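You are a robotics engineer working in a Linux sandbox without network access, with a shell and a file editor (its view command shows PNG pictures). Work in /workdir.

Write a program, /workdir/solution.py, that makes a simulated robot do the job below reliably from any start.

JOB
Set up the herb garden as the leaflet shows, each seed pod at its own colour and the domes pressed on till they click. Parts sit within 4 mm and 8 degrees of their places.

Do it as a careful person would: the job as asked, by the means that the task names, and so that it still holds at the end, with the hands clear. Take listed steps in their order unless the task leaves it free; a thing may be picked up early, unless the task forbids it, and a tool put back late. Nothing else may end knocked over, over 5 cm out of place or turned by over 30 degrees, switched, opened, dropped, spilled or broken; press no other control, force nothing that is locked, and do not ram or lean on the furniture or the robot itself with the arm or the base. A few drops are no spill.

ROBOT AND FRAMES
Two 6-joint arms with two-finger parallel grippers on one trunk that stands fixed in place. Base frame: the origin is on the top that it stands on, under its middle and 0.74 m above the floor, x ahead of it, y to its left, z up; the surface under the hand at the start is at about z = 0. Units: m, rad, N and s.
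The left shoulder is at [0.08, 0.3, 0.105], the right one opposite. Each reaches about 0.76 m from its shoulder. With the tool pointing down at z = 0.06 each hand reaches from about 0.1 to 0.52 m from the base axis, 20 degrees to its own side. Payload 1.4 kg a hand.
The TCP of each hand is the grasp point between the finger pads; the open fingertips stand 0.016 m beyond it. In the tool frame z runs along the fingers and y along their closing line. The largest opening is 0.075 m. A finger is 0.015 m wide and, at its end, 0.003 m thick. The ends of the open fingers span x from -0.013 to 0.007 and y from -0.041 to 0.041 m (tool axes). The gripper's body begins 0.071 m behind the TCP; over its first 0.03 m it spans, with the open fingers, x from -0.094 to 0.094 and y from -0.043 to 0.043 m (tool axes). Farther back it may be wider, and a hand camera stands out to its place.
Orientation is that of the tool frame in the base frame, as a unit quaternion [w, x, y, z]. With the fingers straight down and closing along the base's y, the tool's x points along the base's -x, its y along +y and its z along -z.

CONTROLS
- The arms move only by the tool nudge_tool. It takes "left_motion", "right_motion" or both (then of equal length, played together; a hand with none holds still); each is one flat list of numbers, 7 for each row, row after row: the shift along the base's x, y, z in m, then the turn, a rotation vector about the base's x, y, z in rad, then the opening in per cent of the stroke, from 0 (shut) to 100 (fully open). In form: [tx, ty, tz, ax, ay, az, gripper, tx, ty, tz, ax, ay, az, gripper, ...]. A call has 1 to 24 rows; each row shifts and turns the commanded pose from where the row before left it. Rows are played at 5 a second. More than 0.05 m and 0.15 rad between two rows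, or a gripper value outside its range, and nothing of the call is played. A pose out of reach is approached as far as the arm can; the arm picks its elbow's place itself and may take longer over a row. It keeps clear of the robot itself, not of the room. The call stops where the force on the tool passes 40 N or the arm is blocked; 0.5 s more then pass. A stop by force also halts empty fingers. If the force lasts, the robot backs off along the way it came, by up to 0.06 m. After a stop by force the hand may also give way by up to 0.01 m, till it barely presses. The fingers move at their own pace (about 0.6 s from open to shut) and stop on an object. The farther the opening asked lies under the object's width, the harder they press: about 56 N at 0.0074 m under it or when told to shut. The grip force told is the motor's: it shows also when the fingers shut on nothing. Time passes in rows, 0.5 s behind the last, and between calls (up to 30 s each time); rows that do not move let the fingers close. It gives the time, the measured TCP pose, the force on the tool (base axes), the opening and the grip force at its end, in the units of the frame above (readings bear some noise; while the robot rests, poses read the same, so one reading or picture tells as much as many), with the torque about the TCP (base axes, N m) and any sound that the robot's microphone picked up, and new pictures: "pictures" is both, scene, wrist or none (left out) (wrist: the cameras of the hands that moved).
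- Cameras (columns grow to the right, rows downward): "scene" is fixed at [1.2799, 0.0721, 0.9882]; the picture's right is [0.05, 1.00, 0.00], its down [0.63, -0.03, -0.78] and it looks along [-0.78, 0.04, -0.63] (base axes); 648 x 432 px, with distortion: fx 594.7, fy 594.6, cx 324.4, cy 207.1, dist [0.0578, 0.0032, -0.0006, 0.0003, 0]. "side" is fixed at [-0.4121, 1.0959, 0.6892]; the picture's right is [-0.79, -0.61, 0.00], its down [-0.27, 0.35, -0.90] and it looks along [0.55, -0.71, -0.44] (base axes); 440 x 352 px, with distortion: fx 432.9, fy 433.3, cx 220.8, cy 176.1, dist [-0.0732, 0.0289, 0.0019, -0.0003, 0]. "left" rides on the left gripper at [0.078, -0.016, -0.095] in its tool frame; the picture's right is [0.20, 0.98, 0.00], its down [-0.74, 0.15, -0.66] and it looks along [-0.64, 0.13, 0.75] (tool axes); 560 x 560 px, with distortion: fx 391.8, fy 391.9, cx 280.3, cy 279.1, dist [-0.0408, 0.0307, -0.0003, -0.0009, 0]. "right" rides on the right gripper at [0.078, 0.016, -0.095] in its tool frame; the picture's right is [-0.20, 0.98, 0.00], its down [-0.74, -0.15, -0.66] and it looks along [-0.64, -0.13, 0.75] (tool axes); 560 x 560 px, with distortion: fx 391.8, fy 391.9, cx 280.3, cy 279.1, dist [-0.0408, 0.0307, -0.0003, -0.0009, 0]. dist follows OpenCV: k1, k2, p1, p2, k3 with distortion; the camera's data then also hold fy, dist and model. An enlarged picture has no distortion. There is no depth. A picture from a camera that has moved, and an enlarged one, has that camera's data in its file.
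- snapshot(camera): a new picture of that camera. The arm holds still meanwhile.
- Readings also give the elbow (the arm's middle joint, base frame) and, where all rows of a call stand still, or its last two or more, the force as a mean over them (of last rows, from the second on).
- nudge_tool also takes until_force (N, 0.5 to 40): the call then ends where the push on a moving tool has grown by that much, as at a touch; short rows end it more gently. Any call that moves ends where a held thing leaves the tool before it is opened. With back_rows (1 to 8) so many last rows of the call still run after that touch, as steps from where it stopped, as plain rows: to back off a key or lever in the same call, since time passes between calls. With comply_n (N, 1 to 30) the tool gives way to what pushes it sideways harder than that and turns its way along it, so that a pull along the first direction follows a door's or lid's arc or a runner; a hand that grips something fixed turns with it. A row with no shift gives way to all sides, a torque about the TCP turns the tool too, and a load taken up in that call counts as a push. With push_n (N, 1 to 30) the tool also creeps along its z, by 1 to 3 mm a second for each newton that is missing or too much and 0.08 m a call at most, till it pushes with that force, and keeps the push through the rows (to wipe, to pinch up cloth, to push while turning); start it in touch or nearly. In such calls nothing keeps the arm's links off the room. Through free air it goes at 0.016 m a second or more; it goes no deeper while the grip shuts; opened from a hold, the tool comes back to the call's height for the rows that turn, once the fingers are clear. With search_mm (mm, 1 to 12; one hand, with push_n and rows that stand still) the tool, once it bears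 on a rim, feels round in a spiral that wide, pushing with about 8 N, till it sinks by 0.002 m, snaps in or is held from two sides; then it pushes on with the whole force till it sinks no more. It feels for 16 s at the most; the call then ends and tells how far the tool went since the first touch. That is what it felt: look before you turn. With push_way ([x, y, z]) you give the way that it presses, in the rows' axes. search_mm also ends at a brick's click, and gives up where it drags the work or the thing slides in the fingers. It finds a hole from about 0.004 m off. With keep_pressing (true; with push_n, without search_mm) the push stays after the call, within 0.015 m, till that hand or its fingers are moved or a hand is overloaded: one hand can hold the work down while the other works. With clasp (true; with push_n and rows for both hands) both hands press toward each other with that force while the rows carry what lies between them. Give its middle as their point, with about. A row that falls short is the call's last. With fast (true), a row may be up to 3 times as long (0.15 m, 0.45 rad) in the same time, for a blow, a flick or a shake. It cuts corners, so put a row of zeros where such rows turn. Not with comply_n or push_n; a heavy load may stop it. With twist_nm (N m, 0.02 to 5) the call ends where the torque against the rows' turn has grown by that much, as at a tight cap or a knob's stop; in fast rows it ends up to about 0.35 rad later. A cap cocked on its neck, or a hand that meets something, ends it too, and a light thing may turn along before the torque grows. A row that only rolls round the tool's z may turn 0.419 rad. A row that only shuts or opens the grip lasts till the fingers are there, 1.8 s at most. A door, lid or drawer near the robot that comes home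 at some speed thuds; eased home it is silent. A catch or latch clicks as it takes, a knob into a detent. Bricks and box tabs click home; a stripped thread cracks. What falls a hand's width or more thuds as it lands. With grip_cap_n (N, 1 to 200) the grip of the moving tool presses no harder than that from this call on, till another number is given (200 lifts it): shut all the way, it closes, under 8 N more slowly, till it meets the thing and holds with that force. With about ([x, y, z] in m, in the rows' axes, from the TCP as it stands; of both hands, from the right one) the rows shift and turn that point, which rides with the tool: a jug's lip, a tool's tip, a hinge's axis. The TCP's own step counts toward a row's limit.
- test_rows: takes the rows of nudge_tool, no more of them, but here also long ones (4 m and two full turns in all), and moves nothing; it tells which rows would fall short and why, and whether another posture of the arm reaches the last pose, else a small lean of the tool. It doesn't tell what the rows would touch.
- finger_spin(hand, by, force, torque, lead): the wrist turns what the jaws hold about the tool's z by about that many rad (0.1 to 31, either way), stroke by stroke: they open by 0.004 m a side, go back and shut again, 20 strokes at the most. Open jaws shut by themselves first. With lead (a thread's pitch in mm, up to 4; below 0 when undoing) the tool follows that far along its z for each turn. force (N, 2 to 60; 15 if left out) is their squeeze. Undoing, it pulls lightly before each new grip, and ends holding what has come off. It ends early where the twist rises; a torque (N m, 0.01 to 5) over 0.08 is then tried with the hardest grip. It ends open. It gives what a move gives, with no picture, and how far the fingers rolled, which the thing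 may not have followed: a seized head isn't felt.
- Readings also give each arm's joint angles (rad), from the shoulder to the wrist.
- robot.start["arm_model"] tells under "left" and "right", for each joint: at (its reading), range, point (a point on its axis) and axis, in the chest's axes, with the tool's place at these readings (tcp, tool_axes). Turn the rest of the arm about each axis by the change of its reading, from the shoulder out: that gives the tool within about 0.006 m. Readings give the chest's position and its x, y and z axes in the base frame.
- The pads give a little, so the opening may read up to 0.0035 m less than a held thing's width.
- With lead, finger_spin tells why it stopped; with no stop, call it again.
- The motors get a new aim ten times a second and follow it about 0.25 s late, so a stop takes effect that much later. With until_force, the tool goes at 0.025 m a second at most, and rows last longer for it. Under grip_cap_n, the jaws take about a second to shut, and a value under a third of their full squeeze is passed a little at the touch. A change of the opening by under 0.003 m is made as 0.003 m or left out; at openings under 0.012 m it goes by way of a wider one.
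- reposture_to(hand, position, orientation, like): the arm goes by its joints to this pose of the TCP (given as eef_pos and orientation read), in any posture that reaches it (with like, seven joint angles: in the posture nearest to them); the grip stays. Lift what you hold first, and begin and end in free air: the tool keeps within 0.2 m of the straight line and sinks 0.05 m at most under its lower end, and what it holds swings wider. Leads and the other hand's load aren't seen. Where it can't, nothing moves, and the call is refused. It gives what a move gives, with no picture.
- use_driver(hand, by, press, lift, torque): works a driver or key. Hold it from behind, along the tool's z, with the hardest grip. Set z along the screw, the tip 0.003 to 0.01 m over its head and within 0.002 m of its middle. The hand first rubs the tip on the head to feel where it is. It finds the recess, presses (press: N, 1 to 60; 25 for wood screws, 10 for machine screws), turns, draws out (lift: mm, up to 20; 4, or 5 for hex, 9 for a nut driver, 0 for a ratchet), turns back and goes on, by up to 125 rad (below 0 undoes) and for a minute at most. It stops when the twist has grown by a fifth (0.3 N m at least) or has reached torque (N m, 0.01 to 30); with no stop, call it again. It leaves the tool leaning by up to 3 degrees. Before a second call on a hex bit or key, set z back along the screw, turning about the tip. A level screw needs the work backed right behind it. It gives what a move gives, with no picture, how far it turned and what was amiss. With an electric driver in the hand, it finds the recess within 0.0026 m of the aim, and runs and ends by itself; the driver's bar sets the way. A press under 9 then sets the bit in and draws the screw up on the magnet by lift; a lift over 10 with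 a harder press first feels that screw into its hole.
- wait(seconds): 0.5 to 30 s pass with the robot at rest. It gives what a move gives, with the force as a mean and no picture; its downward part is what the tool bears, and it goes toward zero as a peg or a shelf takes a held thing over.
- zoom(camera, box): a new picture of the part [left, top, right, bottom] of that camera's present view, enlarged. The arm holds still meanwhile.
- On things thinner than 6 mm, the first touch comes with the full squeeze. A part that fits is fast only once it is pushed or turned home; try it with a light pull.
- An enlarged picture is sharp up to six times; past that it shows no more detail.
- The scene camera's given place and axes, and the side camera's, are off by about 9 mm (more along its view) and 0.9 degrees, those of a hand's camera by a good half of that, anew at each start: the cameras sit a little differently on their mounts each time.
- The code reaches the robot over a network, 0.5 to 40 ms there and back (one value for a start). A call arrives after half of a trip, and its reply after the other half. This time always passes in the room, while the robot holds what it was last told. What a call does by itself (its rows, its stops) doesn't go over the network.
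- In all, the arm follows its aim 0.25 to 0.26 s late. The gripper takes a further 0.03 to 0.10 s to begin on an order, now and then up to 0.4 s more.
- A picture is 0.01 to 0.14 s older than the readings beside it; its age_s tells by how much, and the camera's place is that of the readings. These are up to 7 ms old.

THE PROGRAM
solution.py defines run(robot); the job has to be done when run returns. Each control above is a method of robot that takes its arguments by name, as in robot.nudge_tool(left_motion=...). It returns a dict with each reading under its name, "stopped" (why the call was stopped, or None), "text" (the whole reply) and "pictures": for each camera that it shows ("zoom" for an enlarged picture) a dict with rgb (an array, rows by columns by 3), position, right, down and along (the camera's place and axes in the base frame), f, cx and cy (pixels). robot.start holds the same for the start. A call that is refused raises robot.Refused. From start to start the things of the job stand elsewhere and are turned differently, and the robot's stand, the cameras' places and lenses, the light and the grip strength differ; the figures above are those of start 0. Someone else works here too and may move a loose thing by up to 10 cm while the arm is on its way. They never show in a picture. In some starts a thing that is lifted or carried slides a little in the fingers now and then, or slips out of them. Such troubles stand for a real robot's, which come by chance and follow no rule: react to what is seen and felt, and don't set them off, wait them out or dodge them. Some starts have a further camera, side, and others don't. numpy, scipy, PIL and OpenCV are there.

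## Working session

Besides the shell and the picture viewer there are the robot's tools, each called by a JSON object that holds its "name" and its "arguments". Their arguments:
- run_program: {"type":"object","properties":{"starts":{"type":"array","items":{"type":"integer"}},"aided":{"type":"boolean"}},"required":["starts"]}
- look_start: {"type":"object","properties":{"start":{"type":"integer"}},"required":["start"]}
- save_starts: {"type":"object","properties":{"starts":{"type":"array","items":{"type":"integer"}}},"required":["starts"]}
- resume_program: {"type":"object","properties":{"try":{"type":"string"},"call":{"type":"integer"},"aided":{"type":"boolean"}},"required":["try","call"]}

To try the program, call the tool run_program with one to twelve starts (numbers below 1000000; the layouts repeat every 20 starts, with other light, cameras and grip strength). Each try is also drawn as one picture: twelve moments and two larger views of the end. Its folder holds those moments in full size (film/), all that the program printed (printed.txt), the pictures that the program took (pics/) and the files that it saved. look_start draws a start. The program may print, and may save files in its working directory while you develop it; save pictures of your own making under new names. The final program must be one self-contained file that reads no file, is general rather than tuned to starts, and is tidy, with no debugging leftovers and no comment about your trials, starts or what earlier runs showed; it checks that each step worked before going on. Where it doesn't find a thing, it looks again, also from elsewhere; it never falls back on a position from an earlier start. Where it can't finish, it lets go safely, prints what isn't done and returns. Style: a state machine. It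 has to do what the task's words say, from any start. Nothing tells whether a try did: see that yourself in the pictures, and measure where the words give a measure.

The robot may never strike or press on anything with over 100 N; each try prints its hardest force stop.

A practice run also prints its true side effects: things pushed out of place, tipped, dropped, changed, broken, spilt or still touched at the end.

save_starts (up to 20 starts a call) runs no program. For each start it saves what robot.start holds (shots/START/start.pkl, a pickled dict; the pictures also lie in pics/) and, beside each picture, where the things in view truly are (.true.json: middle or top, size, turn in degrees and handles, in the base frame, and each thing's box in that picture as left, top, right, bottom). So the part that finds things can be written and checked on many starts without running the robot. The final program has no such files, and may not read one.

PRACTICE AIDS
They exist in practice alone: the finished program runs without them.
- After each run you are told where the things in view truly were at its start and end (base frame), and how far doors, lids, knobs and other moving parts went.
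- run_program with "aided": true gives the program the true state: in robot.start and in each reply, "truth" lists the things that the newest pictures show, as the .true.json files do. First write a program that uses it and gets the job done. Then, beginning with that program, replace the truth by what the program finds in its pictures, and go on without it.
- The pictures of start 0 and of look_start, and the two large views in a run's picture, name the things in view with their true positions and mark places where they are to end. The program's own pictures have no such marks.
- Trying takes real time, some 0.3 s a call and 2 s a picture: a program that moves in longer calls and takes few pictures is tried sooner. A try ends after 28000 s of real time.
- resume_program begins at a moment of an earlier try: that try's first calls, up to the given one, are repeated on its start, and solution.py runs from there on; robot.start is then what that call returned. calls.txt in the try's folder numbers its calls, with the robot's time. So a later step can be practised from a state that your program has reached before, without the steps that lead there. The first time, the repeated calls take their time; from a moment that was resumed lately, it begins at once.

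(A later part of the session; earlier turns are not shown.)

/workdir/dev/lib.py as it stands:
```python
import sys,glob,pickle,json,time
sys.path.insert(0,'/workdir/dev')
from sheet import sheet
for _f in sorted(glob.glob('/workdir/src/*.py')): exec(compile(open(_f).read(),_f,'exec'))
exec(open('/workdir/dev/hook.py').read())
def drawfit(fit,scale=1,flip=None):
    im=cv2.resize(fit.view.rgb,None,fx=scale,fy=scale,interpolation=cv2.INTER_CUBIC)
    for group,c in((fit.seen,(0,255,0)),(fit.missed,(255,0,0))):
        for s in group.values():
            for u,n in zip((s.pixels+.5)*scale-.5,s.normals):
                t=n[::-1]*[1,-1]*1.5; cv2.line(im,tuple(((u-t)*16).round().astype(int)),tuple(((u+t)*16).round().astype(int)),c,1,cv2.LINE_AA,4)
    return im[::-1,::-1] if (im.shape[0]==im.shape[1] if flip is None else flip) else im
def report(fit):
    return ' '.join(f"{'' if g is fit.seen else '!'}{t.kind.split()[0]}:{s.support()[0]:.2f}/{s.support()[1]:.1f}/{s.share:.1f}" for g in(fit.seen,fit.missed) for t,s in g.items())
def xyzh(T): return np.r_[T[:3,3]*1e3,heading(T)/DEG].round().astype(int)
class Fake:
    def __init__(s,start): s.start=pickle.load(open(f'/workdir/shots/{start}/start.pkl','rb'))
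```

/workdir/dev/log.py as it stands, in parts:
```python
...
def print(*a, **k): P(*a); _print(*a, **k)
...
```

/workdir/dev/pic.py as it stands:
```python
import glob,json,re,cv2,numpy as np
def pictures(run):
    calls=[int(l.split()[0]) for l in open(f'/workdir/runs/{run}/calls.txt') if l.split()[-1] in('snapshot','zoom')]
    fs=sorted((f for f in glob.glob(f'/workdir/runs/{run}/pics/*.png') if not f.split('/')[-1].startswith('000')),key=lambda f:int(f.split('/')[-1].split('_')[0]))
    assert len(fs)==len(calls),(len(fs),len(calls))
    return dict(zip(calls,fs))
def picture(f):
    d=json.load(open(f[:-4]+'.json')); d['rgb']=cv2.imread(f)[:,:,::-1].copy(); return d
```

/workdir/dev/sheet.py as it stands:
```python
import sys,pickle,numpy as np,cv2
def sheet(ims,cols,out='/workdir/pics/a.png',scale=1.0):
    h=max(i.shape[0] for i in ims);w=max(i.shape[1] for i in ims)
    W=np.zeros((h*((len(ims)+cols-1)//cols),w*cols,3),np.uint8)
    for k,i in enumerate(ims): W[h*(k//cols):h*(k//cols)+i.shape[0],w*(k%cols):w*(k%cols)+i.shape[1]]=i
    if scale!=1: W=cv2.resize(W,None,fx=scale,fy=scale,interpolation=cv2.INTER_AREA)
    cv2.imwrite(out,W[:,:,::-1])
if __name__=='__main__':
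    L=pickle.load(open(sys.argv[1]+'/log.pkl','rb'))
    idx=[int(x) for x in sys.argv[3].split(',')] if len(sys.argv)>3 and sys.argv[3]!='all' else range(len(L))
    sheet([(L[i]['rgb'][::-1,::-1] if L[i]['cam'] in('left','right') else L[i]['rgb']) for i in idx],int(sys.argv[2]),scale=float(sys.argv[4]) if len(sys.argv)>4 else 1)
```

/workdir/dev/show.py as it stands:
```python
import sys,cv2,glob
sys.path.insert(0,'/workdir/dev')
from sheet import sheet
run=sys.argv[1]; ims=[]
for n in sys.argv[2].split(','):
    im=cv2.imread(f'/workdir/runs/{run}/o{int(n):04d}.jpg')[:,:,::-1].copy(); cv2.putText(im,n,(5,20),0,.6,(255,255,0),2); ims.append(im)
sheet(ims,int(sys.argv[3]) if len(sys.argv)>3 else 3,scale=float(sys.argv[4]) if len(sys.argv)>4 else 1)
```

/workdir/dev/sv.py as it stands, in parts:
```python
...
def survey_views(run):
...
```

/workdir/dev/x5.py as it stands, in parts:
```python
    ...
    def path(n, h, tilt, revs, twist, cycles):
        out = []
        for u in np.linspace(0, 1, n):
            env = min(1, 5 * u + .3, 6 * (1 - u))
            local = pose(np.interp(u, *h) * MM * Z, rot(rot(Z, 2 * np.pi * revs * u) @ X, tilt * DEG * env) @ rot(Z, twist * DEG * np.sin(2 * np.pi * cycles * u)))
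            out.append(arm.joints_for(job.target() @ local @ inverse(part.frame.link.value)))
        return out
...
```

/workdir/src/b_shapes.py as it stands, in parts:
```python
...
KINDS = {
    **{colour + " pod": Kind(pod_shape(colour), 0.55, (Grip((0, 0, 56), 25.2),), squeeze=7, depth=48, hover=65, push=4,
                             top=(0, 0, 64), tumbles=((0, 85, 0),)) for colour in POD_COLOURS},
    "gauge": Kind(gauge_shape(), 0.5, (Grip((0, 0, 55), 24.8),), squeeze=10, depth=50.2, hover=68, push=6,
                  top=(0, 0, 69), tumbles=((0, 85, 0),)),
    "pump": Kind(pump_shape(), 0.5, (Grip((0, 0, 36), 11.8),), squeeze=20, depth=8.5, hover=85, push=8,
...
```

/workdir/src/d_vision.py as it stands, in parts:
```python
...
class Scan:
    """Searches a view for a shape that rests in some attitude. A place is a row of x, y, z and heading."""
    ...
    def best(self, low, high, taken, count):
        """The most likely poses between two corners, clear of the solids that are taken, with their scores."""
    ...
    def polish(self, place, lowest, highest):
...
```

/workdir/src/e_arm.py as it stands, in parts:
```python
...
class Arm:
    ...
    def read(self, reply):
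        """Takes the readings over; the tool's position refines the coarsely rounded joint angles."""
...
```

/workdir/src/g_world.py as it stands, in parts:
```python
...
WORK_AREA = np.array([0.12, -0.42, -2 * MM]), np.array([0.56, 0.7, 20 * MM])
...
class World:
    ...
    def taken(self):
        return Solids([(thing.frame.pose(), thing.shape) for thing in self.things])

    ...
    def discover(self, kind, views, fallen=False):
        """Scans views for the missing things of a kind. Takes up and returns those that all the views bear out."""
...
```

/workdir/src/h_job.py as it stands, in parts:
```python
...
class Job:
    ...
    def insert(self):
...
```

```bash
cd /workdir; awk '/post/{f=1} f' runs/026_start18/log.txt | tail -n +2 | grep -n -A200 "^REACH.*post" | cut -c1-220 | head -130
```

```text
515:REACH n=681 t=1099 post
516-@686 post:77/8 hand [ 0.4 0.6 42.3 0.3 0.1 -0.1]
517-@688 post:59/4 hand [-0.9 -0.3 -2.2 -0.3 0. -0.1]
518-GRASP n=688 t=1116 post
519-#690 grip_c=25 F [-3 0 0] w 23.4 g 21 z 95.8
520-@691 post:81/5 hand [-6.5 -0.8 -3.9 0.1 -0. 0.1]
521-RECOVER n=691 t=1119 post !! Blocked []
522-FIND n=694 t=1124 post
523-@698 post:79/7
524-CHOOSE n=698 t=1130
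525-plan right STAGE cost 3.1 tilt 27 az 2>2 (0, 0, 77) from [ 465. -232. 8.]
526:REACH n=698 t=1130 post
527-@702 post:71/8 hand [-1.2 -1.8 45.7 -0.3 0.7 0.5]
528-settle [1.2 0.7]
529-@705 post:75/8 hand [-0.7 -0.7 39.5 -0.2 0.1 0.3]
530-@707 post:77/5 hand [-0.3 -1. -0.5 0.2 -0.2 0.1]
531-GRASP n=707 t=1145 post
532-#709 grip_c=25 F [1 1 0] w 23.4 g 23 z 98.0
533-@710 post:83/6 hand [-3. -0.8 -1.2 0.6 -0.3 0.8]
534-@712 post:53/5 hand [-4.1 -0.8 -0.8 0.7 0.4 0.7]
535-CARRY n=712 t=1149 post
536-ALIGN n=715 t=1157 post
537-@716 post:59/6 hand [-3.8 -0.7 -1.1 0.8 0.3 1. ] seat [-0. -1.9 18.3 -0.5 0.2 -0.6]
538-settle [1.2]
539-@718 post:59/6 hand [-3.8 -0.7 -1.3 0.8 0.3 1.1] seat [ 1.8 -0.9 23.4 -0.2 -0. -0.2]
540-@720 post:55/5 hand [-3.8 -0.7 -1.4 0.8 0.3 1.1] seat [-1.6 1.9 10. 0.7 -0.1 0.7]
541-settle [0.4 0.5 0.6]
542-@724 post:60/6 hand [-4. -0.7 -1.6 0.9 0.4 1.4] seat [-0.2 -0.4 5.2 -0. 0.2 -0.5]
543-INSERT n=724 t=1166 post
544-#725 until_=12 F [3 3 2] w 23.4 g 22 z 114.1
545-#726 push_n=10 F [ 1 0 11] w 23.4 g 22 z 110.7
546-RELEASE n=726 t=1170 post
547-CHECK n=730 t=1175 post
548-@731 post:73/8 hand [ 1.1 -3.5 37. 0.6 -1.8 1.4] seat [ 2.7 -4. 1. 0.4 -3.7 0.6]
549-CHOOSE n=731 t=1175
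550-plan left cost 3.8 tilt 31 az 3>-7 (0, 0, 77) from [ 239. -109. 18.]
551:REACH n=731 t=1175 post
552-@737 post:79/8 hand [ 4.1 3. 37.8 -3.2 1.9 -1.2]
553-settle []
554-RECOVER n=737 t=1192 post !! Blocked []
555-FIND n=740 t=1196 post
556-@744 pink:92/5 gauge:55/5 pot:45/5 tank:51/2 deck:75/1 dome:63/7 post:93/5
557-CHOOSE n=744 t=1210
558-plan right cost 7.1 tilt 55 az 100>83 (0, 0, 77) from [ 234. -106. 17.]
559:REACH n=744 t=1210 post
560-@747 post:77/8 hand [-3.5 2.2 37.1 -0. 0.7 4.4]
561-settle [2.6 1. ]
562-@750 post:73/8 hand [-0.1 1.3 41.1 0.2 0.8 0.2]
563-@752 post:73/6 hand [-3.8 0.1 -3. 0. -0.5 -1.5]
564-settle [1.2]
565-@754 post:77/4 hand [-0.9 0.2 -1.4 -1.4 -0.1 -1.4]
566-settle [1.2]
567-@756 post:82/4 hand [-0.9 1. 0.2 0.1 -0.3 -0.1]
568-GRASP n=756 t=1229 post
569-#758 grip_c=25 F [ 1 -1 0] w 13.5 g 21 z 108.6
570-@759 post:84/3 hand [-0.6 -0.6 -0.1 -0.5 -0.6 -0.2]
571-@761 post:81/3 hand [-0.6 -0.5 -0.1 -0.6 -0.8 -0.5]
572-CARRY n=761 t=1234 post
573-ALIGN n=764 t=1242 post
574-@765 post:78/3 hand [-0.3 -0.7 -0.1 -0.5 -0.6 -0. ] seat [-1.2 -0.8 58.9 -0.1 0.5 -0.6]
575-@767 tank:54/1 post:77/3 hand [-0.3 -0.7 0. -0.5 -0.7 -0. ] seat [-0.4 -0.1 39.2 -0.5 0.4 0. ]
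576-settle [1.2 1.5 1.1 0.6]
577-@772 tank:71/1 post:70/3 hand [-0.4 -0.7 0.1 -0.5 -0.7 -0.1] seat [ 0.7 -0.5 47.7 0.1 -0.5 0.2]
578-INSERT n=772 t=1251 post
579-#773 until_=12 F [ 1 0 -1] w 13.5 g 21 z 168.9
580-@774 tank:63/4 post:73/2 hand [-0.4 -0.6 0.1 -0.4 -0.7 -0.1] seat [ 0.1 1.8 7.8 0.6 -0.7 0.1]
581-#775 push_n=10 F [5 2 8] w 13.5 g 22 z 160.7
582-@776 tank:64/4 hand [-0.4 -0.6 0.1 -0.4 -0.7 -0.1] seat [ 1.6 8.8 1.6 3.7 -1.5 0.2]
583-CARRY n=778 t=1261 post
584-ALIGN n=781 t=1265 post
585-@782 post:92/3 hand [ 0.3 -0.7 -0.6 -0.7 -1.3 -0.4] seat [ 1.5 0.4 65.6 1. -1.2 0.6]
586-settle [1.4 1.8 0.4]
587-@786 post:77/3 hand [ 0.1 -0.8 -0.4 -0.8 -1.2 -0.4] seat [ 0.4 -0.1 58.1 -0.1 -0.3 0.3]
588-@788 tank:69/1 post:74/3 hand [-0. -0.8 -0.3 -0.8 -1.1 -0.4] seat [ 0.5 1.2 46.4 0.1 0.2 1.4]
589-settle [2.2 1. 1.6 1.8]
590-@793 tank:67/1 post:80/3 hand [ 0. -0.8 -0.4 -0.8 -1. -0.4] seat [ 0.9 -3.5 44.8 -0.3 -0. -1. ]
591-settle [1.2 1.2 1.2 0.3]
592-@798 tank:75/1 post:80/3 hand [ 0. -0.8 -0.4 -0.7 -0.9 -0.4] seat [-0. -0.8 44.7 -0.1 -0. -0.2]
593-INSERT n=798 t=1288 post
594-#799 until_=12 !! stopped in row 12 (right hand): the force on the tool changed by as much as was asked; the commanded pose now lies on the row's line, as far along as the tool g F [0 0 0] w 13.5 g 21 z 179.1
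595-@801 tank:68/3 post:76/2 hand [ 0. -0.7 -0.4 -1. -1. -0.8] seat [ 0.6 5.5 18.3 1.7 -1. 0.4]
596-#802 push_n=10 F [4 2 8] w 13.5 g 22 z 163.0
597-@803 tank:66/3 post:79/2 hand [ 0.4 -0.6 -0.7 -1.3 -1.3 -1. ] seat [ 1.3 10. 3.7 4.4 -1.5 1.3]
598-CARRY n=806 t=1300 post
599-ALIGN n=809 t=1304 post
600-@810 post:70/3 hand [ 1.7 -0.8 0.4 -1.2 -0.9 -1.1] seat [ 2. -0.7 67.4 0.5 -1.4 0.1]
601-settle [2.3 0.7]
602-@813 post:80/3 hand [ 2.1 -0.8 0.4 -1.2 -1.1 -1.1] seat [ 1.1 -0.1 58.2 0.4 -0.2 -0.3]
603-@815 post:93/3 hand [ 2.2 -0.8 0.4 -1.2 -1.2 -1.2] seat [-1.4 -0.3 48.3 0.4 -0.1 0.4]
604-settle [0.8 1.4 0.9 1.5]
605-@820 tank:76/1 post:88/3 hand [ 2.4 -0.7 0.4 -1.2 -1.3 -1.3] seat [-1. -0.9 42.9 0. 0. -0. ]
606-settle [1.4 1.6 1. 1.6]
607-@825 tank:80/1 post:91/3 hand [ 2.4 -0.7 0.4 -1.1 -1.3 -1.3] seat [-1.1 -0.3 44.3 0.1 0.2 -0.2]
608-INSERT n=825 t=1325 post
609-#826 until_=12 !! stopped in row 3 (right hand): the force on the tool changed by as much as was asked; the commanded pose now lies on the row's line, as far along as the tool go F [1 0 0] w 13.5 g 21 z 207.3
610-@828 tank:70/1 post:95/3 hand [ 2.5 -0.8 0.4 -1.1 -1.4 -1.2] seat [-0.9 -0.8 44. 0.2 0.1 -0. ]
611-#830 until_=12 !! stopped in row 5 (right hand): the force on the tool changed by as much as was asked; the commanded pose now lies on the row's line, as far along as the tool go F [-5 -4 -3] w 13.5 g 21 z 191.9
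612-@832 tank:70/2 post:80/3 hand [ 2.1 -0.6 0.7 -1.1 -1. -1.6] seat [ 0.9 6.8 28.9 1.2 -1. 0.6]
613-#833 push_n=10 F [4 2 7] w 13.5 g 21 z 187.2
614-@834 tank:56/2 post:79/3 hand [ 3. -0.5 -0.4 -1.3 -1.6 -1.8] seat [ 1.8 12.3 25.9 4.4 -2. 1.7]
615-#835 push_n=20 F [ 0 -4 15] w 13.8 g 22 z 181.8
616-@836 tank:52/1 post:58/3 hand [ 3.8 -0.2 -1.4 -1.4 -2.1 -1.8] seat [10.3 16.5 25. 11.7 -2.8 4.6]
617-CARRY n=839 t=1346 post
618-CARRY n=839 t=1346 post
619-ALIGN n=843 t=1356 post
620-@844 post:77/3 hand [ 3.4 -0. -1.2 -0.1 -1.6 -1.2] seat [-1.8 -0.5 58.1 -0.8 -0.2 -1. ]
621-settle [0.6]
622-@846 post:80/3 hand [ 3. -0.1 -1.1 0.2 -1.2 -0.9] seat [-1.3 -1.3 58.5 -0.3 0. -0.7]
623-@848 post:70/3 hand [ 3.3 -0.1 -1.4 0.2 -1.4 -0.8] seat [-1.7 -1.9 0.8 -0.4 1.1 0.4]
624-settle [0.8]
625-@850 post:66/3 hand [ 3.4 -0.1 -1.6 0.1 -1.4 -0.9] seat [ 0.5 0.2 6.1 -0. -0.2 0.1]
626-INSERT n=850 t=1363 post
627-#851 until_=12 F [ 0 -1 2] w 13.5 g 21 z 111.7
628-#852 push_n=10 F [-1 1 9] w 13.5 g 21 z 105.3
629-RELEASE n=852 t=1367 post
630-CHECK n=856 t=1372 post
631-@857 !post:21/7 hand [ 1.3 -1. 41.4 -0.6 -2.7 -0.6] seat [-1.3 9.4 -3. 2.5 0.4 0.4]
632-RECOVER n=857 t=1372 post !! Unseen ['post']
633-FIND n=859 t=1376 post
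634-@863 tank:42/4 deck:34/3c23 !purple:31/3c1 !yellow:21/5c0 !pink:26/5c8 !gauge:23/6c30 !pot:20/1 !pot:38/2c7 !pot:25/4c19 !pot:24/5 !dome:21/3 !dome:23/5 !dome:20/8
635-@868 gauge:55/6 tank:34/3 deck:31/1 dome:41/3 !pink:17/5 !pot:25/2 !pot:20/6 !dome:27/8
636-@872 !pink:16/3c29 !gauge:15/4 !pot:18/3 !tank:26/2 !deck:17/1 !dome:22/4
637-adopt post scan [272. 15. 15. 0. 0. -91.]
638-@875 post:45/8 hand [283.8 352.6 26.4 -28.8 -22.3 -18.4]
639-CHOOSE n=875 t=1423
640-plan left cost 4.5 tilt 23 az -92>-8 (0, 0, 77) from [270. 8. 19.]
641:REACH n=875 t=1423 post
642-@877 !post:24/6 hand [ 1.2 -2.2 38.4 -0.4 -0.1 -0.1]
643-RECOVER n=877 t=1426 post !! Unseen ['post']
644-Not done: post, lamp
```

```bash
cd /workdir; python dev/show.py 026_start18 731,737,776,803,836,857 3 0.9; sed -n 495,514p runs/026_start18/log.txt | cut -c1-200
```

```text
@655 tank:69/2 dome:86/9 hand [-2.4 0.2 0.7 0.5 0.2 -0.1] seat [-0.5 -1.7 41.3 -0.6 -0.1 0.3]
@657 tank:77/2 dome:86/9 hand [-2.5 0.2 0.7 0.5 0.2 -0.1] seat [ 0.3 0. 18.5 -0.3 0. 0. ]
INSERT n=657 t=1061 dome
#659 until_=12 F [ 5 -4 2] w 46.8 g 9 z 104.8
@660 tank:81/2 dome:81/7 hand [-2.4 0.1 0.5 0.3 0.3 -0.1] seat [ 0.4 -0.3 0.7 -0. 0. -0.1]
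#661 push_n=5 F [ 2 -4 7] w 46.8 g 9 z 103.2
@662 tank:84/2 dome:79/6 hand [-2.1 -0. 0.4 -0.1 0.4 -0. ] seat [ 0.7 -0.4 0.2 -1.1 -1.1 -0.3]
RELEASE n=662 t=1071 dome
CHECK n=665 t=1075 dome
@666 tank:77/3 dome:88/8 hand [-4. -0.2 38.9 0.2 0.4 -0.3] seat [-0.1 0.5 2.3 -0.6 -0.1 -0.2]
PRESS n=666 t=1075 dome
#671 grip_c=10 F [2 0 1] w 0.0 g 39 z 163.9
@672 tank:82/2 dome:86/8 hand [19.5 1.2 55.3 1.1 9.8 6.8] seat [-0.2 0.5 2.3 -0.3 0.2 -0.2]
settle [1.2 0.7]
@675 tank:81/2 dome:82/8 hand [15.2 -0.1 40.7 1.3 9.9 6.9] seat [-0.2 0.5 2.3 -0.1 0.3 -0.2]
#676 until_=12 F [ 4 -3 2] w 0.0 g 39 z 141.7
#677 push_n=10 F [ 2 -2 11] w 0.0 g 38 z 136.4
#678 push_n=16 !! heard: snap F [-1 2 17] w 0.0 g 39 z 134.4
CHECK n=680 t=1099 dome
@681 tank:78/2 dome:84/8 hand [15.3 0.2 50.6 1.6 10.7 6.1] seat [-0.1 0.1 1.3 0.5 0.6 -0.2]
```

View /workdir/pics/a.png

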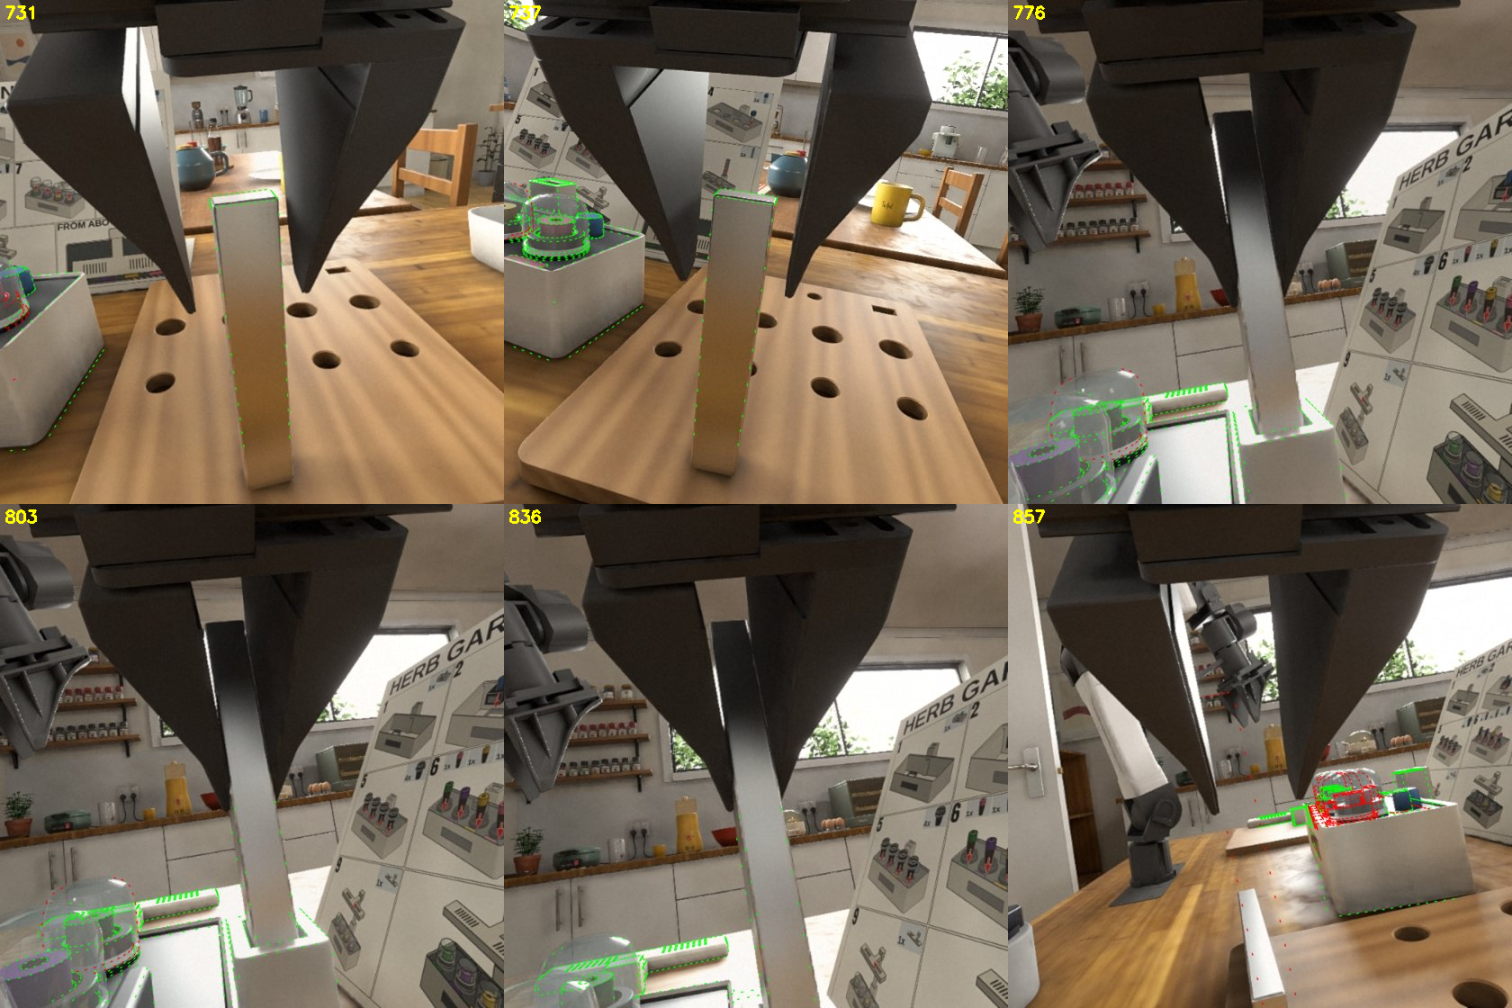

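```bash
cd /workdir; ls runs/026_start9 | grep -v "^[oj][0-9]" | head -30; sed -n 2p runs/026_start9/log.txt; sed -n 423,486p runs/026_start9/log.txt | cut -c1-210 | grep -v "^settle\|until_\|grip_c"; cat dev/sv.py; cat dev/show.py
```

```text
a0158_gaug.jpg
a0600_dome.jpg
a0655_dome.jpg
a0661_dome.jpg
a0672_dome.jpg
a0682_dome.jpg
a0724_dome.jpg
a0740_dome.jpg
a0776_dome.jpg
calls.txt
film
film.png
log.txt
mot.txt
pics
printed.txt
solution.py
green pod [ 309 -162 4 1] | purple pod [308 -37 5 1] | yellow pod [ 310 -224 4 0] | pink pod [309 -99 5 0] | gauge [ 465 -144 3 0] | pump [464 -54 15 1] | pot [385 -37 4 0] | pot [ 386 -161 4 0] | pot [385 -99 4 0] | pot [ 387 -223 4 0] | tank [302 159 0 5] | deck [321 396 16 92] | lamp [318 481 16 -88] | dome [ 234 -100 17 0] | dome [ 235 -162 17 0] | post [ 466 -223 4 2]
CHECK n=595 t=990 dome
@596 tank:74/4 dome:89/8 hand [17.7 0.8 49.8 2.6 -3.6 9.6] seat [-1.2 1.2 1. 0.2 0.4 -0.2]
CHOOSE n=596 t=990
FIND n=596 t=990 dome
@600 green:81/5c29 purple:91/5c7 yellow:81/5 pink:93/3 pot:49/5 pot:41/6 pot:38/6c29 pot:50/5 tank:69/7 deck:80/5 dome:88/5 dome:89/8
adopt dome scan [236. -45. 13. 0. 0. -0.]
adopt dome scan [247. 152. 105. -3. 87. 3.]
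@602 dome:93/10
@604 !dome:27/10
CHOOSE n=604 t=1013
plan left cost 2.3 tilt 0 az -60>-101 (0, 0, 9) from [236. -40. 17.]
REACH n=604 t=1013 dome
@607 dome:91/10 hand [ 1.7 -1.4 37.8 0.2 0. 0. ]
@609 dome:90/10 hand [-0.6 0.6 -0.3 -0.1 0.3 -0.2]
GRASP n=609 t=1022 dome
@612 dome:89/9 hand [-2.1 0. 0.4 0. 0.4 -0.2]
@614 dome:93/9 hand [-2.1 0.1 0.7 0.2 0.1 -0.2]
CARRY n=614 t=1027 dome
ALIGN n=617 t=1034 dome
@618 tank:86/4 dome:94/9 hand [-2.1 0.1 0.7 0.1 0.1 -0.2] seat [ 0.6 -2.5 38.3 -0.4 0.1 -0. ]
@621 tank:88/4 dome:94/9 hand [-2.1 0.1 0.7 0.1 0.1 -0.2] seat [-0.3 -0.6 40. -0.1 0.1 -0.3]
@623 tank:90/3 dome:95/9 hand [-2.1 0.1 0.7 0.1 0.1 -0.2] seat [ 1. -0.2 15.8 0.1 0.4 -0.1]
INSERT n=623 t=1040 dome
@626 tank:89/3 dome:83/8 hand [-1.5 -0.3 -0.5 -0.5 -0.7 -0.2] seat [-0.1 0.2 8.7 -0.4 -2.1 0.2]
@629 tank:88/2 dome:80/7 hand [-1.8 -0.1 0.2 -0.5 -0.7 -0.2] seat [ 0. 0.1 4.6 0.3 -0.6 0.1]
#630 push_n=5 F [ 2 -2 8] w 46.9 g 10 z 104.7
@631 tank:91/2 dome:85/7 hand [-2. -0. 0.4 -0.4 -0.6 -0.2] seat [ 0.2 -0.5 3.5 0.8 -1.6 0. ]
RELEASE n=631 t=1056 dome
CHECK n=634 t=1060 dome
@635 tank:86/4 dome:86/8 hand [-0.6 0.4 39.1 -0.2 -0.3 -0.4] seat [-1.2 -0. 3.1 0.7 -0.1 0.1]
PRESS n=635 t=1060 dome
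@642 tank:88/5 dome:70/9 hand [ -3.1 -1.7 58.5 12.5 -1.2 -169.2] seat [-0.4 -0.7 1.3 0.1 -0.8 0. ]
@644 tank:89/5 dome:83/7 hand [ 1.1 -1. 41.5 12.8 -0.3 -168.6] seat [-0.2 -0.7 1.2 0.2 -1.1 0. ]
#646 push_n=10 F [ 2 2 13] w 0.0 g 8 z 138.7
#647 push_n=16 !! heard: snap F [-1 4 18] w 0.0 g 7 z 137.4
CHECK n=649 t=1093 dome
@650 tank:74/5 dome:89/8 hand [ -2.4 -2.2 61.5 13.5 -1.7 -170.1] seat [ 1.1 -1.3 0.4 0.1 -0.8 0.1]
CHOOSE n=650 t=1093
FIND n=650 t=1093 dome
@655 green:79/5c29 purple:90/5c7 yellow:90/5c0 pink:88/4 pot:51/5 pot:38/6c30 pot:42/6 tank:71/7 deck:71/5 dome:86/4 dome:88/8 dome:92/6 !pot:29/5
adopt dome scan [251. 72. 43. -3. 90. 3.]
@658 !dome:9/8
@661 green:78/5c29 purple:90/5c7 yellow:91/5c0 pink:89/3 pot:51/5 pot:41/6 pot:42/6 tank:70/7 deck:75/5 dome:85/5 dome:89/8 dome:92/6 !pot:30/5
adopt dome scan [247. 95. 99. -5. 91. 5.]
@663 !dome:26/10
@668 green:71/5c29 purple:86/5c16 yellow:91/5c2 pink:93/5 gauge:80/6 pot:38/5 pot:46/6 tank:65/6 deck:49/5 lamp:65/3 dome:62/7 dome:60/8 dome:74/6 !pot:18/5c13 !pot:29/5c14
@672 yellow:91/5c2 pink:94/5 gauge:81/6 pot:46/4 pot:40/6 pot:40/3 pot:63/6 tank:71/7 deck:71/5 dome:80/5 dome:85/5 dome:91/7
adopt dome scan [431. 161. 36. -84. 60. 82.]
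@674 !dome:8/9
@678 green:79/5c21 purple:75/5c13 yellow:91/4c2 pink:93/5 gauge:76/6 pot:46/5 pot:37/6 pot:37/5 pot:53/6 tank:66/6 deck:62/4 lamp:47/5 dome:55/8 dome:64/8 dome:75/8
@682 yellow:91/5c2 pink:91/5 gauge:77/6 pot:34/6 pot:49/1 pot:60/6 tank:83/4 deck:77/3 dome:78/3 dome:86/8 post:85/8
adopt dome scan [532. 104. 37. 67. 73. -64.]
@684 dome:67/10
CHOOSE n=684 t=1214
plan right cost 6.1 tilt 41 az -68>66 (0, 0, 9) from [526. 105. 37.]
REACH n=684 t=1214 dome
@691 !dome:20/10 hand [-15.7 -13. 52.5 2.2 -1. 2.7]
exec(open('/workdir/dev/lib.py').read())
from pic import pictures, picture
import re
class Replay:
    def __init__(s, run):
        st=int(run.split('start')[1]); s.start=pickle.load(open(f'/workdir/shots/{st%20}/start.pkl','rb')); s.Refused=KeyError
    def snapshot(s, camera): return {'pictures':{camera:s.pic}}
def survey_views(run):
    log=open(f'/workdir/runs/{run}/log.txt').read(); end=int(re.search(r'CHOOSE n=(\d+)',log).group(1))
    mot=[json.loads(l) for l in open(f'/workdir/runs/{run}/mot.txt')]
    r=Replay(run); w=World(r); views=[]; cal=set()
    for a in w.rig.arms: a.chain.joints=np.array(next(m for m in mot if m['arm']==a.name)['q0'])
    for n,f in pictures(run).items():
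        if n>end: break
        for a in w.rig.arms:
            ms=[m for m in mot if m['arm']==a.name and m['n']<n]
            if ms: a.chain.joints=np.array(ms[-1]['q'])
        a=next(a for a in w.rig.arms if a.name in f.split('/')[-1]); r.pic=picture(f)
        if a not in cal: cal.add(a); w.calibrate(a)
        else: views.append(w.rig.view(a,keep=True)); views[-1].name=a.name[0]+str(n)
    return w,views
def listing(w): return ' | '.join(f"{t.kind} {xyzh(t.frame.pose())}" for t in w.things)
if __name__=='__main__':
    for run in sys.argv[1:]:
        w,views=survey_views(run); t0=time.time()
        _fit=World.fit
        def fit(self,view,things=None):
            f=_fit(self,view,things)
            if report(f) and os.environ.get('V'): print('   ',view.name,report(f))
            return f
        World.fit=fit
        for kind in KINDS:
            new=w.discover(kind,views)
            if os.environ.get('V'): print(kind,[xyzh(t.frame.pose()) for t in new])
        World.fit=_fit
        print(run,'%.0fs'%(time.time()-t0),len(w.things),listing(w))
        for v in views: print('  ',v.name,report(w.fit(v)))
import sys,cv2,glob
sys.path.insert(0,'/workdir/dev')
from sheet import sheet
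run=sys.argv[1]; ims=[]
for n in sys.argv[2].split(','):
    im=cv2.imread(f'/workdir/runs/{run}/o{int(n):04d}.jpg')[:,:,::-1].copy(); cv2.putText(im,n,(5,20),0,.6,(255,255,0),2); ims.append(im)
sheet(ims,int(sys.argv[3]) if len(sys.argv)>3 else 3,scale=float(sys.argv[4]) if len(sys.argv)>4 else 1)
```

```bash
cd /workdir; cat dev/lib.py | head -40; V=1 python dev/sv.py 026_start9 2>&1 | awk '/^lamp/{f=1} f' | cut -c1-200; python - <<'E'
import sys; sys.path.insert(0,'/workdir/dev')
from pic import pictures, picture
from sheet import sheet
import cv2
p=pictures('026_start9'); ns=[n for n in p if n<60][2:]+[600,655,661,668]
ims=[]
for n in ns:
    im=picture(p[n])['rgb'][::-1,::-1].copy(); cv2.putText(im,str(n),(5,20),0,.6,(255,255,0),2); ims.append(im)
sheet(ims[:12],4,scale=.7); print(ns)
E
```

```text
import sys,glob,pickle,json,time
sys.path.insert(0,'/workdir/dev')
from sheet import sheet
for _f in sorted(glob.glob('/workdir/src/*.py')): exec(compile(open(_f).read(),_f,'exec'))
exec(open('/workdir/dev/hook.py').read())
def drawfit(fit,scale=1,flip=None):
    im=cv2.resize(fit.view.rgb,None,fx=scale,fy=scale,interpolation=cv2.INTER_CUBIC)
    for group,c in((fit.seen,(0,255,0)),(fit.missed,(255,0,0))):
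        for s in group.values():
            for u,n in zip((s.pixels+.5)*scale-.5,s.normals):
                t=n[::-1]*[1,-1]*1.5; cv2.line(im,tuple(((u-t)*16).round().astype(int)),tuple(((u+t)*16).round().astype(int)),c,1,cv2.LINE_AA,4)
    return im[::-1,::-1] if (im.shape[0]==im.shape[1] if flip is None else flip) else im
def report(fit):
    return ' '.join(f"{'' if g is fit.seen else '!'}{t.kind.split()[0]}:{s.support()[0]:.2f}/{s.support()[1]:.1f}/{s.share:.1f}" for g in(fit.seen,fit.missed) for t,s in g.items())
def xyzh(T): return np.r_[T[:3,3]*1e3,heading(T)/DEG].round().astype(int)
class Fake:
    def __init__(s,start): s.start=pickle.load(open(f'/workdir/shots/{start}/start.pkl','rb'))
lamp [array([317, 482,  16, -88])]
    r28 dome:0.93/1.0/1.0
    l20 dome:0.89/1.0/1.0
    l20 dome:0.91/1.0/1.0
    r28 dome:0.95/1.0/1.0
    l20 dome:0.93/1.0/0.8
    r28 dome:0.94/1.0/0.7
    l18 dome:0.49/1.0/0.4
    r30 dome:0.40/1.0/0.3
    l20 !dome:0.16/1.0/0.2
    l18 dome:0.34/1.0/0.3
    r28 dome:0.37/1.0/0.3
    l20 dome:0.47/1.0/0.3
    r28 dome:0.37/1.0/0.3
    r28 !dome:0.17/1.0/0.2
    r24 dome:0.47/1.0/0.4
dome [array([ 235, -162,   17,    0]), array([ 235, -100,   17,    0]), array([234, -38,  17,   0])]
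    r24 post:0.62/1.0/0.5
    l18 post:0.84/1.0/0.7
    r28 post:0.78/1.0/0.4
    r30 post:0.76/1.0/0.7
post [array([ 466, -222,    4,   -1])]
026_start9 26s 17 green pod [ 310 -161    4    1] | purple pod [308 -36   5   1] | yellow pod [ 310 -223    4    0] | pink pod [309 -98   5   0] | gauge [ 465 -143    3    0] | pump [464 -53  15   1] 
   l8 deck:0.70/1.0/0.7 lamp:0.93/1.0/0.9
   l12 tank:0.79/0.8/0.4 deck:0.79/1.0/0.8 lamp:0.90/1.0/0.5
   l16 pot:0.74/0.9/0.3 tank:0.82/0.7/0.7 deck:0.83/0.4/0.3
   l18 green:0.88/1.0/0.7 purple:0.88/1.0/0.8 pink:0.91/1.0/0.8 gauge:0.91/1.0/0.3 pump:0.88/0.9/1.0 pot:0.66/1.0/0.7 pot:0.70/0.9/0.7 pot:0.73/1.0/0.7 pot:0.69/0.9/0.5 tank:0.89/1.0/0.4 post:0.83/1.0
   l20 green:0.87/1.0/0.8 purple:0.90/1.0/0.8 yellow:0.80/1.0/0.8 pink:0.91/1.0/0.8 gauge:0.50/0.2/0.8 pump:0.88/0.8/0.9 pot:0.55/0.9/0.5 pot:0.72/0.9/0.7 pot:0.73/0.9/0.7 pot:0.65/0.8/0.7 dome:0.89/1
   r24 green:0.91/1.0/0.8 yellow:0.88/1.0/0.8 gauge:0.84/1.0/0.8 pump:0.74/0.8/0.3 pot:0.70/0.9/0.7 pot:0.70/0.9/0.4 pot:0.69/0.8/0.7 post:0.63/1.0/0.5
   r28 green:0.84/1.0/0.8 purple:0.87/0.9/0.8 yellow:0.79/1.0/0.8 pink:0.88/0.9/0.8 pump:0.87/0.6/1.0 pot:0.68/1.0/0.7 pot:0.69/0.9/0.7 pot:0.70/0.8/0.7 pot:0.66/0.9/0.7 dome:0.93/1.0/1.0 dome:0.95/1.
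   r30 green:0.87/1.0/0.8 purple:0.88/0.9/0.8 pink:0.88/0.9/0.8 gauge:0.85/0.9/0.5 pump:0.84/0.6/1.0 pot:0.72/0.9/0.7 pot:0.72/0.7/0.7 pot:0.70/0.7/0.7 pot:0.69/1.0/0.3 tank:0.80/0.8/0.5 post:0.77/1.0
   r32 tank:0.67/0.6/0.8 deck:0.71/0.5/0.6 lamp:0.49/0.7/0.6
[8, 12, 16, 18, 20, 24, 28, 30, 32, 37, 41, 43, 46, 48, 52, 54, 57, 59, 600, 655, 661, 668]
```

View /workdir/pics/a.png

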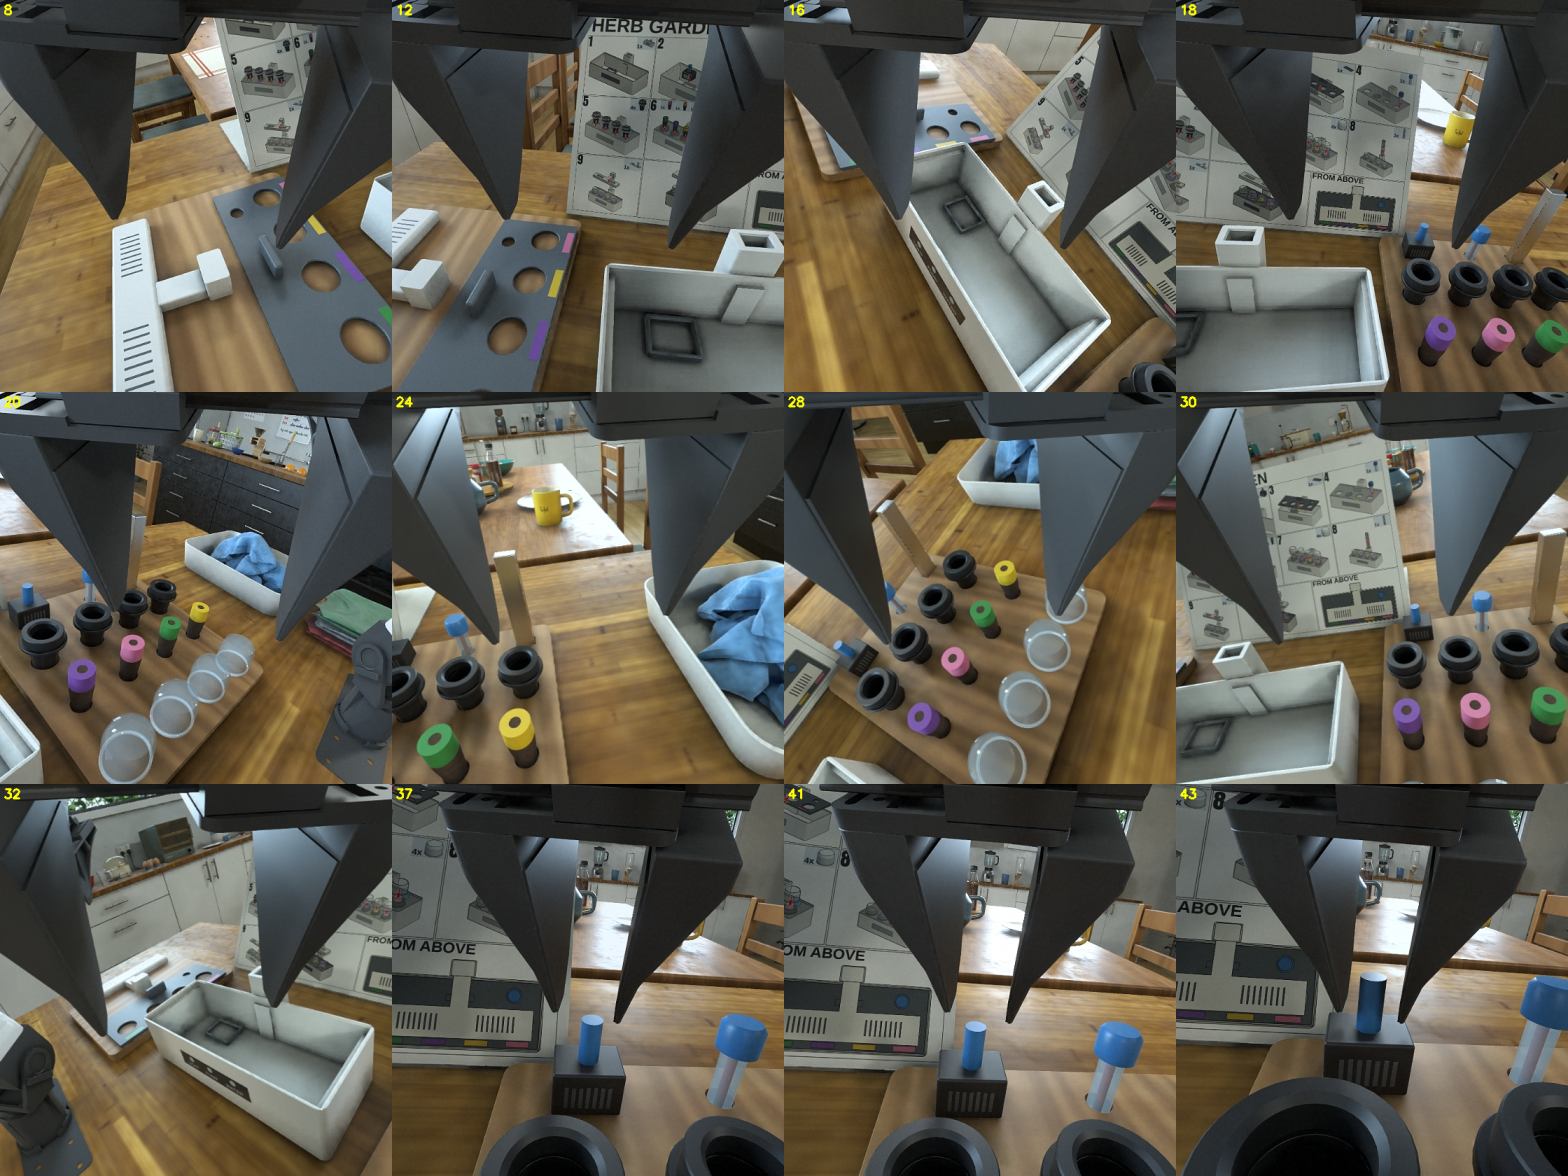

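```bash
cd /workdir; sed -n 268,326p src/d_vision.py; cat > dev/d1.py <<'E'
exec(open('/workdir/dev/sv.py').read().split("if __name__")[0])
run=sys.argv[1]
w,views=survey_views(run)
for kind in KINDS:
    if kind=='dome': break
    w.discover(kind,views)
spec=KINDS['dome']; taken=w.taken()
for v in views:
    sc=Scan(spec.shape,v,np.eye(4),0)
    t0=time.time(); b=sc.best(*WORK_AREA,taken,6)
    true=np.array([[.235,y+.004,.017,0] for y in(-.042,-.104,-.166,-.228)])
    pol=[sc.polish(t,-.002,.02) for t in true]
    print(v.name,'%.1fs'%(time.time()-t0),[(round(s,2),*xyzh(p)[:3].tolist()) for s,p in b]); print('     true',[(round(s,2),*xyzh(p)[:3].tolist()) for s,p in pol])
E
python dev/d1.py 026_start9 | sed 's/np.float[0-9]*//g'
```

```text
    def locate(self):
        """A coarse search: first for all things together, then for each one within what doubt is left."""
        jacobian, reach, _ = self.linearised()
        variances, axes = np.linalg.eigh(jacobian @ reach)
        keep = variances > 1e-12
        roots = (axes[:, keep] * np.sqrt(variances[keep])).reshape(len(self.sights), 6, -1)
        for sight in self.sights:
            sight.project()
        best, ways = search(self.sights, roots)
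        self.step = reach @ (axes[:, keep] / np.sqrt(variances[keep])) @ best
        self.belief.assume(self.prior, self.step)
        for sight, root in zip(self.sights, roots):
            rest = root - 0.9 * root @ ways.T @ ways
            sight.project()
            sight.slack = rest @ search([sight], [rest])[0]

    def refine(self, reach_in_tolerances):
        if not self.sights:
            return
        for sight in self.sights:
            sight.project()
            sight.match(reach_in_tolerances)
        jacobian, reach, slack = self.linearised()
        doubt = jacobian @ reach + np.diag(slack)
        start = jacobian @ self.step + np.concatenate([sight.slack for sight in self.sights])
        size, change = len(start), np.zeros(len(start))
        information, pull = np.zeros((size, size)), np.zeros(size)
        for _ in range(5):
            for k, sight in zip(range(0, size, 6), self.sights):
                information[k:k + 6, k:k + 6], pull[k:k + 6] = sight.normal_equations(change[k:k + 6])
            system = np.eye(size) + information @ doubt
            weights = np.linalg.solve(system, information @ start + pull)
            change = doubt @ weights - start
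        self.step, self.gained = reach @ weights, reach @ np.linalg.solve(system, information) @ reach.T
        self.belief.assume(self.prior, self.step)
        for sight, part in zip(self.sights, (slack * weights).reshape(-1, 6)):
            sight.slack = part

    def drop_unsupported(self):
        for sight in self.sights:
            sight.project()
            sight.match(2.5)
        self.missed = {sight.thing: sight for sight in self.sights if not sight.borne_out()}
        self.sights = [sight for sight in self.sights if sight.thing not in self.missed]


class Scan:
    """Searches a view for a shape that rests in some attitude. A place is a row of x, y, z and heading."""

    def __init__(self, shape, view, rest, headings):
        self.shape, self.view, self.rest, self.headings = shape, view, rest, headings
        self.camera = view.camera.pose()
        points = apply(rest, shape.points())
        self.middle, self.radius = shape.extent()
        self.swing = np.hypot(*points[:, :2].T).max()
        self.step = np.clip(self.radius / 8, 6 * MM, 12 * MM)

    def pose(self, place):
l8 0.2s [((0.23), 550, 312, 5), ((0.32), 431, 377, 4), ((0.23), 535, 317, 15), ((0.26), 437, 578, 7), ((0.29), 335, 274, -2), ((0.23), 504, 347, 13)]
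     true [((0.0), 235, -38, 17), ((0.0), 235, -100, 17), ((0.0), 235, -162, 17), ((0.0), 235, -224, 17)]
l12 0.2s [((0.29), 502, 98, -2), ((0.27), 481, 106, 16), ((0.28), 325, 230, 4), ((0.31), 535, 74, 18), ((0.32), 433, 386, 6), ((0.31), 560, 61, 0)]
     true [((0.0), 235, -38, 17), ((0.0), 235, -100, 17), ((0.0), 235, -162, 17), ((0.0), 235, -224, 17)]
l16 0.2s [((0.36), 555, 84, 2), ((0.35), 530, 83, 20), ((0.3), 533, 40, 20), ((0.3), 326, 228, 0), ((0.29), 560, 40, -2), ((0.33), 358, 389, 11)]
     true [((0.0), 235, -38, 17), ((0.0), 235, -100, 17), ((0.0), 235, -162, 17), ((0.0), 235, -224, 17)]
l18 0.2s [((0.4), 437, -67, 3), ((0.41), 442, -149, -2), ((0.38), 444, -227, -2), ((0.33), 535, 1, 19), ((0.4), 426, -201, 20), ((0.34), 551, 85, 5)]
     true [((0.03), 252, -33, 20), ((0.01), 253, -100, 20), ((0.01), 250, -154, 16), ((0.0), 235, -224, 17)]
l20 0.2s [((0.41), 447, -67, 0), ((0.5), 237, -104, 9), ((0.4), 446, -145, 0), ((0.47), 238, -168, 10), ((0.43), 445, -217, 6), ((0.53), 233, -37, 20)]
     true [((0.52), 234, -37, 18), ((0.55), 234, -98, 20), ((0.49), 235, -161, 19), ((0.46), 237, -227, 15)]
r24 0.2s [((0.4), 447, -124, -1), ((0.39), 451, -213, 2), ((0.39), 437, -130, 10), ((0.31), 409, -216, 20), ((0.35), 544, -117, -1), ((0.31), 425, -70, 5)]
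     true [((0.0), 235, -38, 17), ((0.0), 235, -100, 17), ((0.0), 235, -162, 17), ((0.0), 235, -224, 17)]
r28 0.2s [((0.4), 432, -27, 7), ((0.56), 235, -160, 20), ((0.54), 236, -100, 12), ((0.4), 443, -114, -2), ((0.4), 439, -264, 3), ((0.4), 440, -192, -2)]
     true [((0.51), 234, -38, 18), ((0.57), 234, -99, 19), ((0.55), 235, -160, 20), ((0.47), 236, -222, 20)]
r30 0.2s [((0.42), 425, -30, 20), ((0.41), 438, -110, 5), ((0.32), 544, 5, 12), ((0.38), 443, -187, -2), ((0.32), 555, 6, 5), ((0.34), 542, 89, 12)]
     true [((0.07), 239, -30, 13), ((0.09), 237, -103, 16), ((0.03), 233, -153, 20), ((0.0), 235, -224, 17)]
r32 0.2s [((0.34), 535, 85, 19), ((0.34), 423, 393, 15), ((0.33), 564, 96, -1), ((0.38), 228, 396, 9), ((0.33), 215, 358, 20), ((0.28), 317, 211, 20)]
     true [((0.07), 245, -31, 16), ((0.0), 235, -100, 17), ((0.0), 235, -162, 17), ((0.0), 235, -224, 17)]
```

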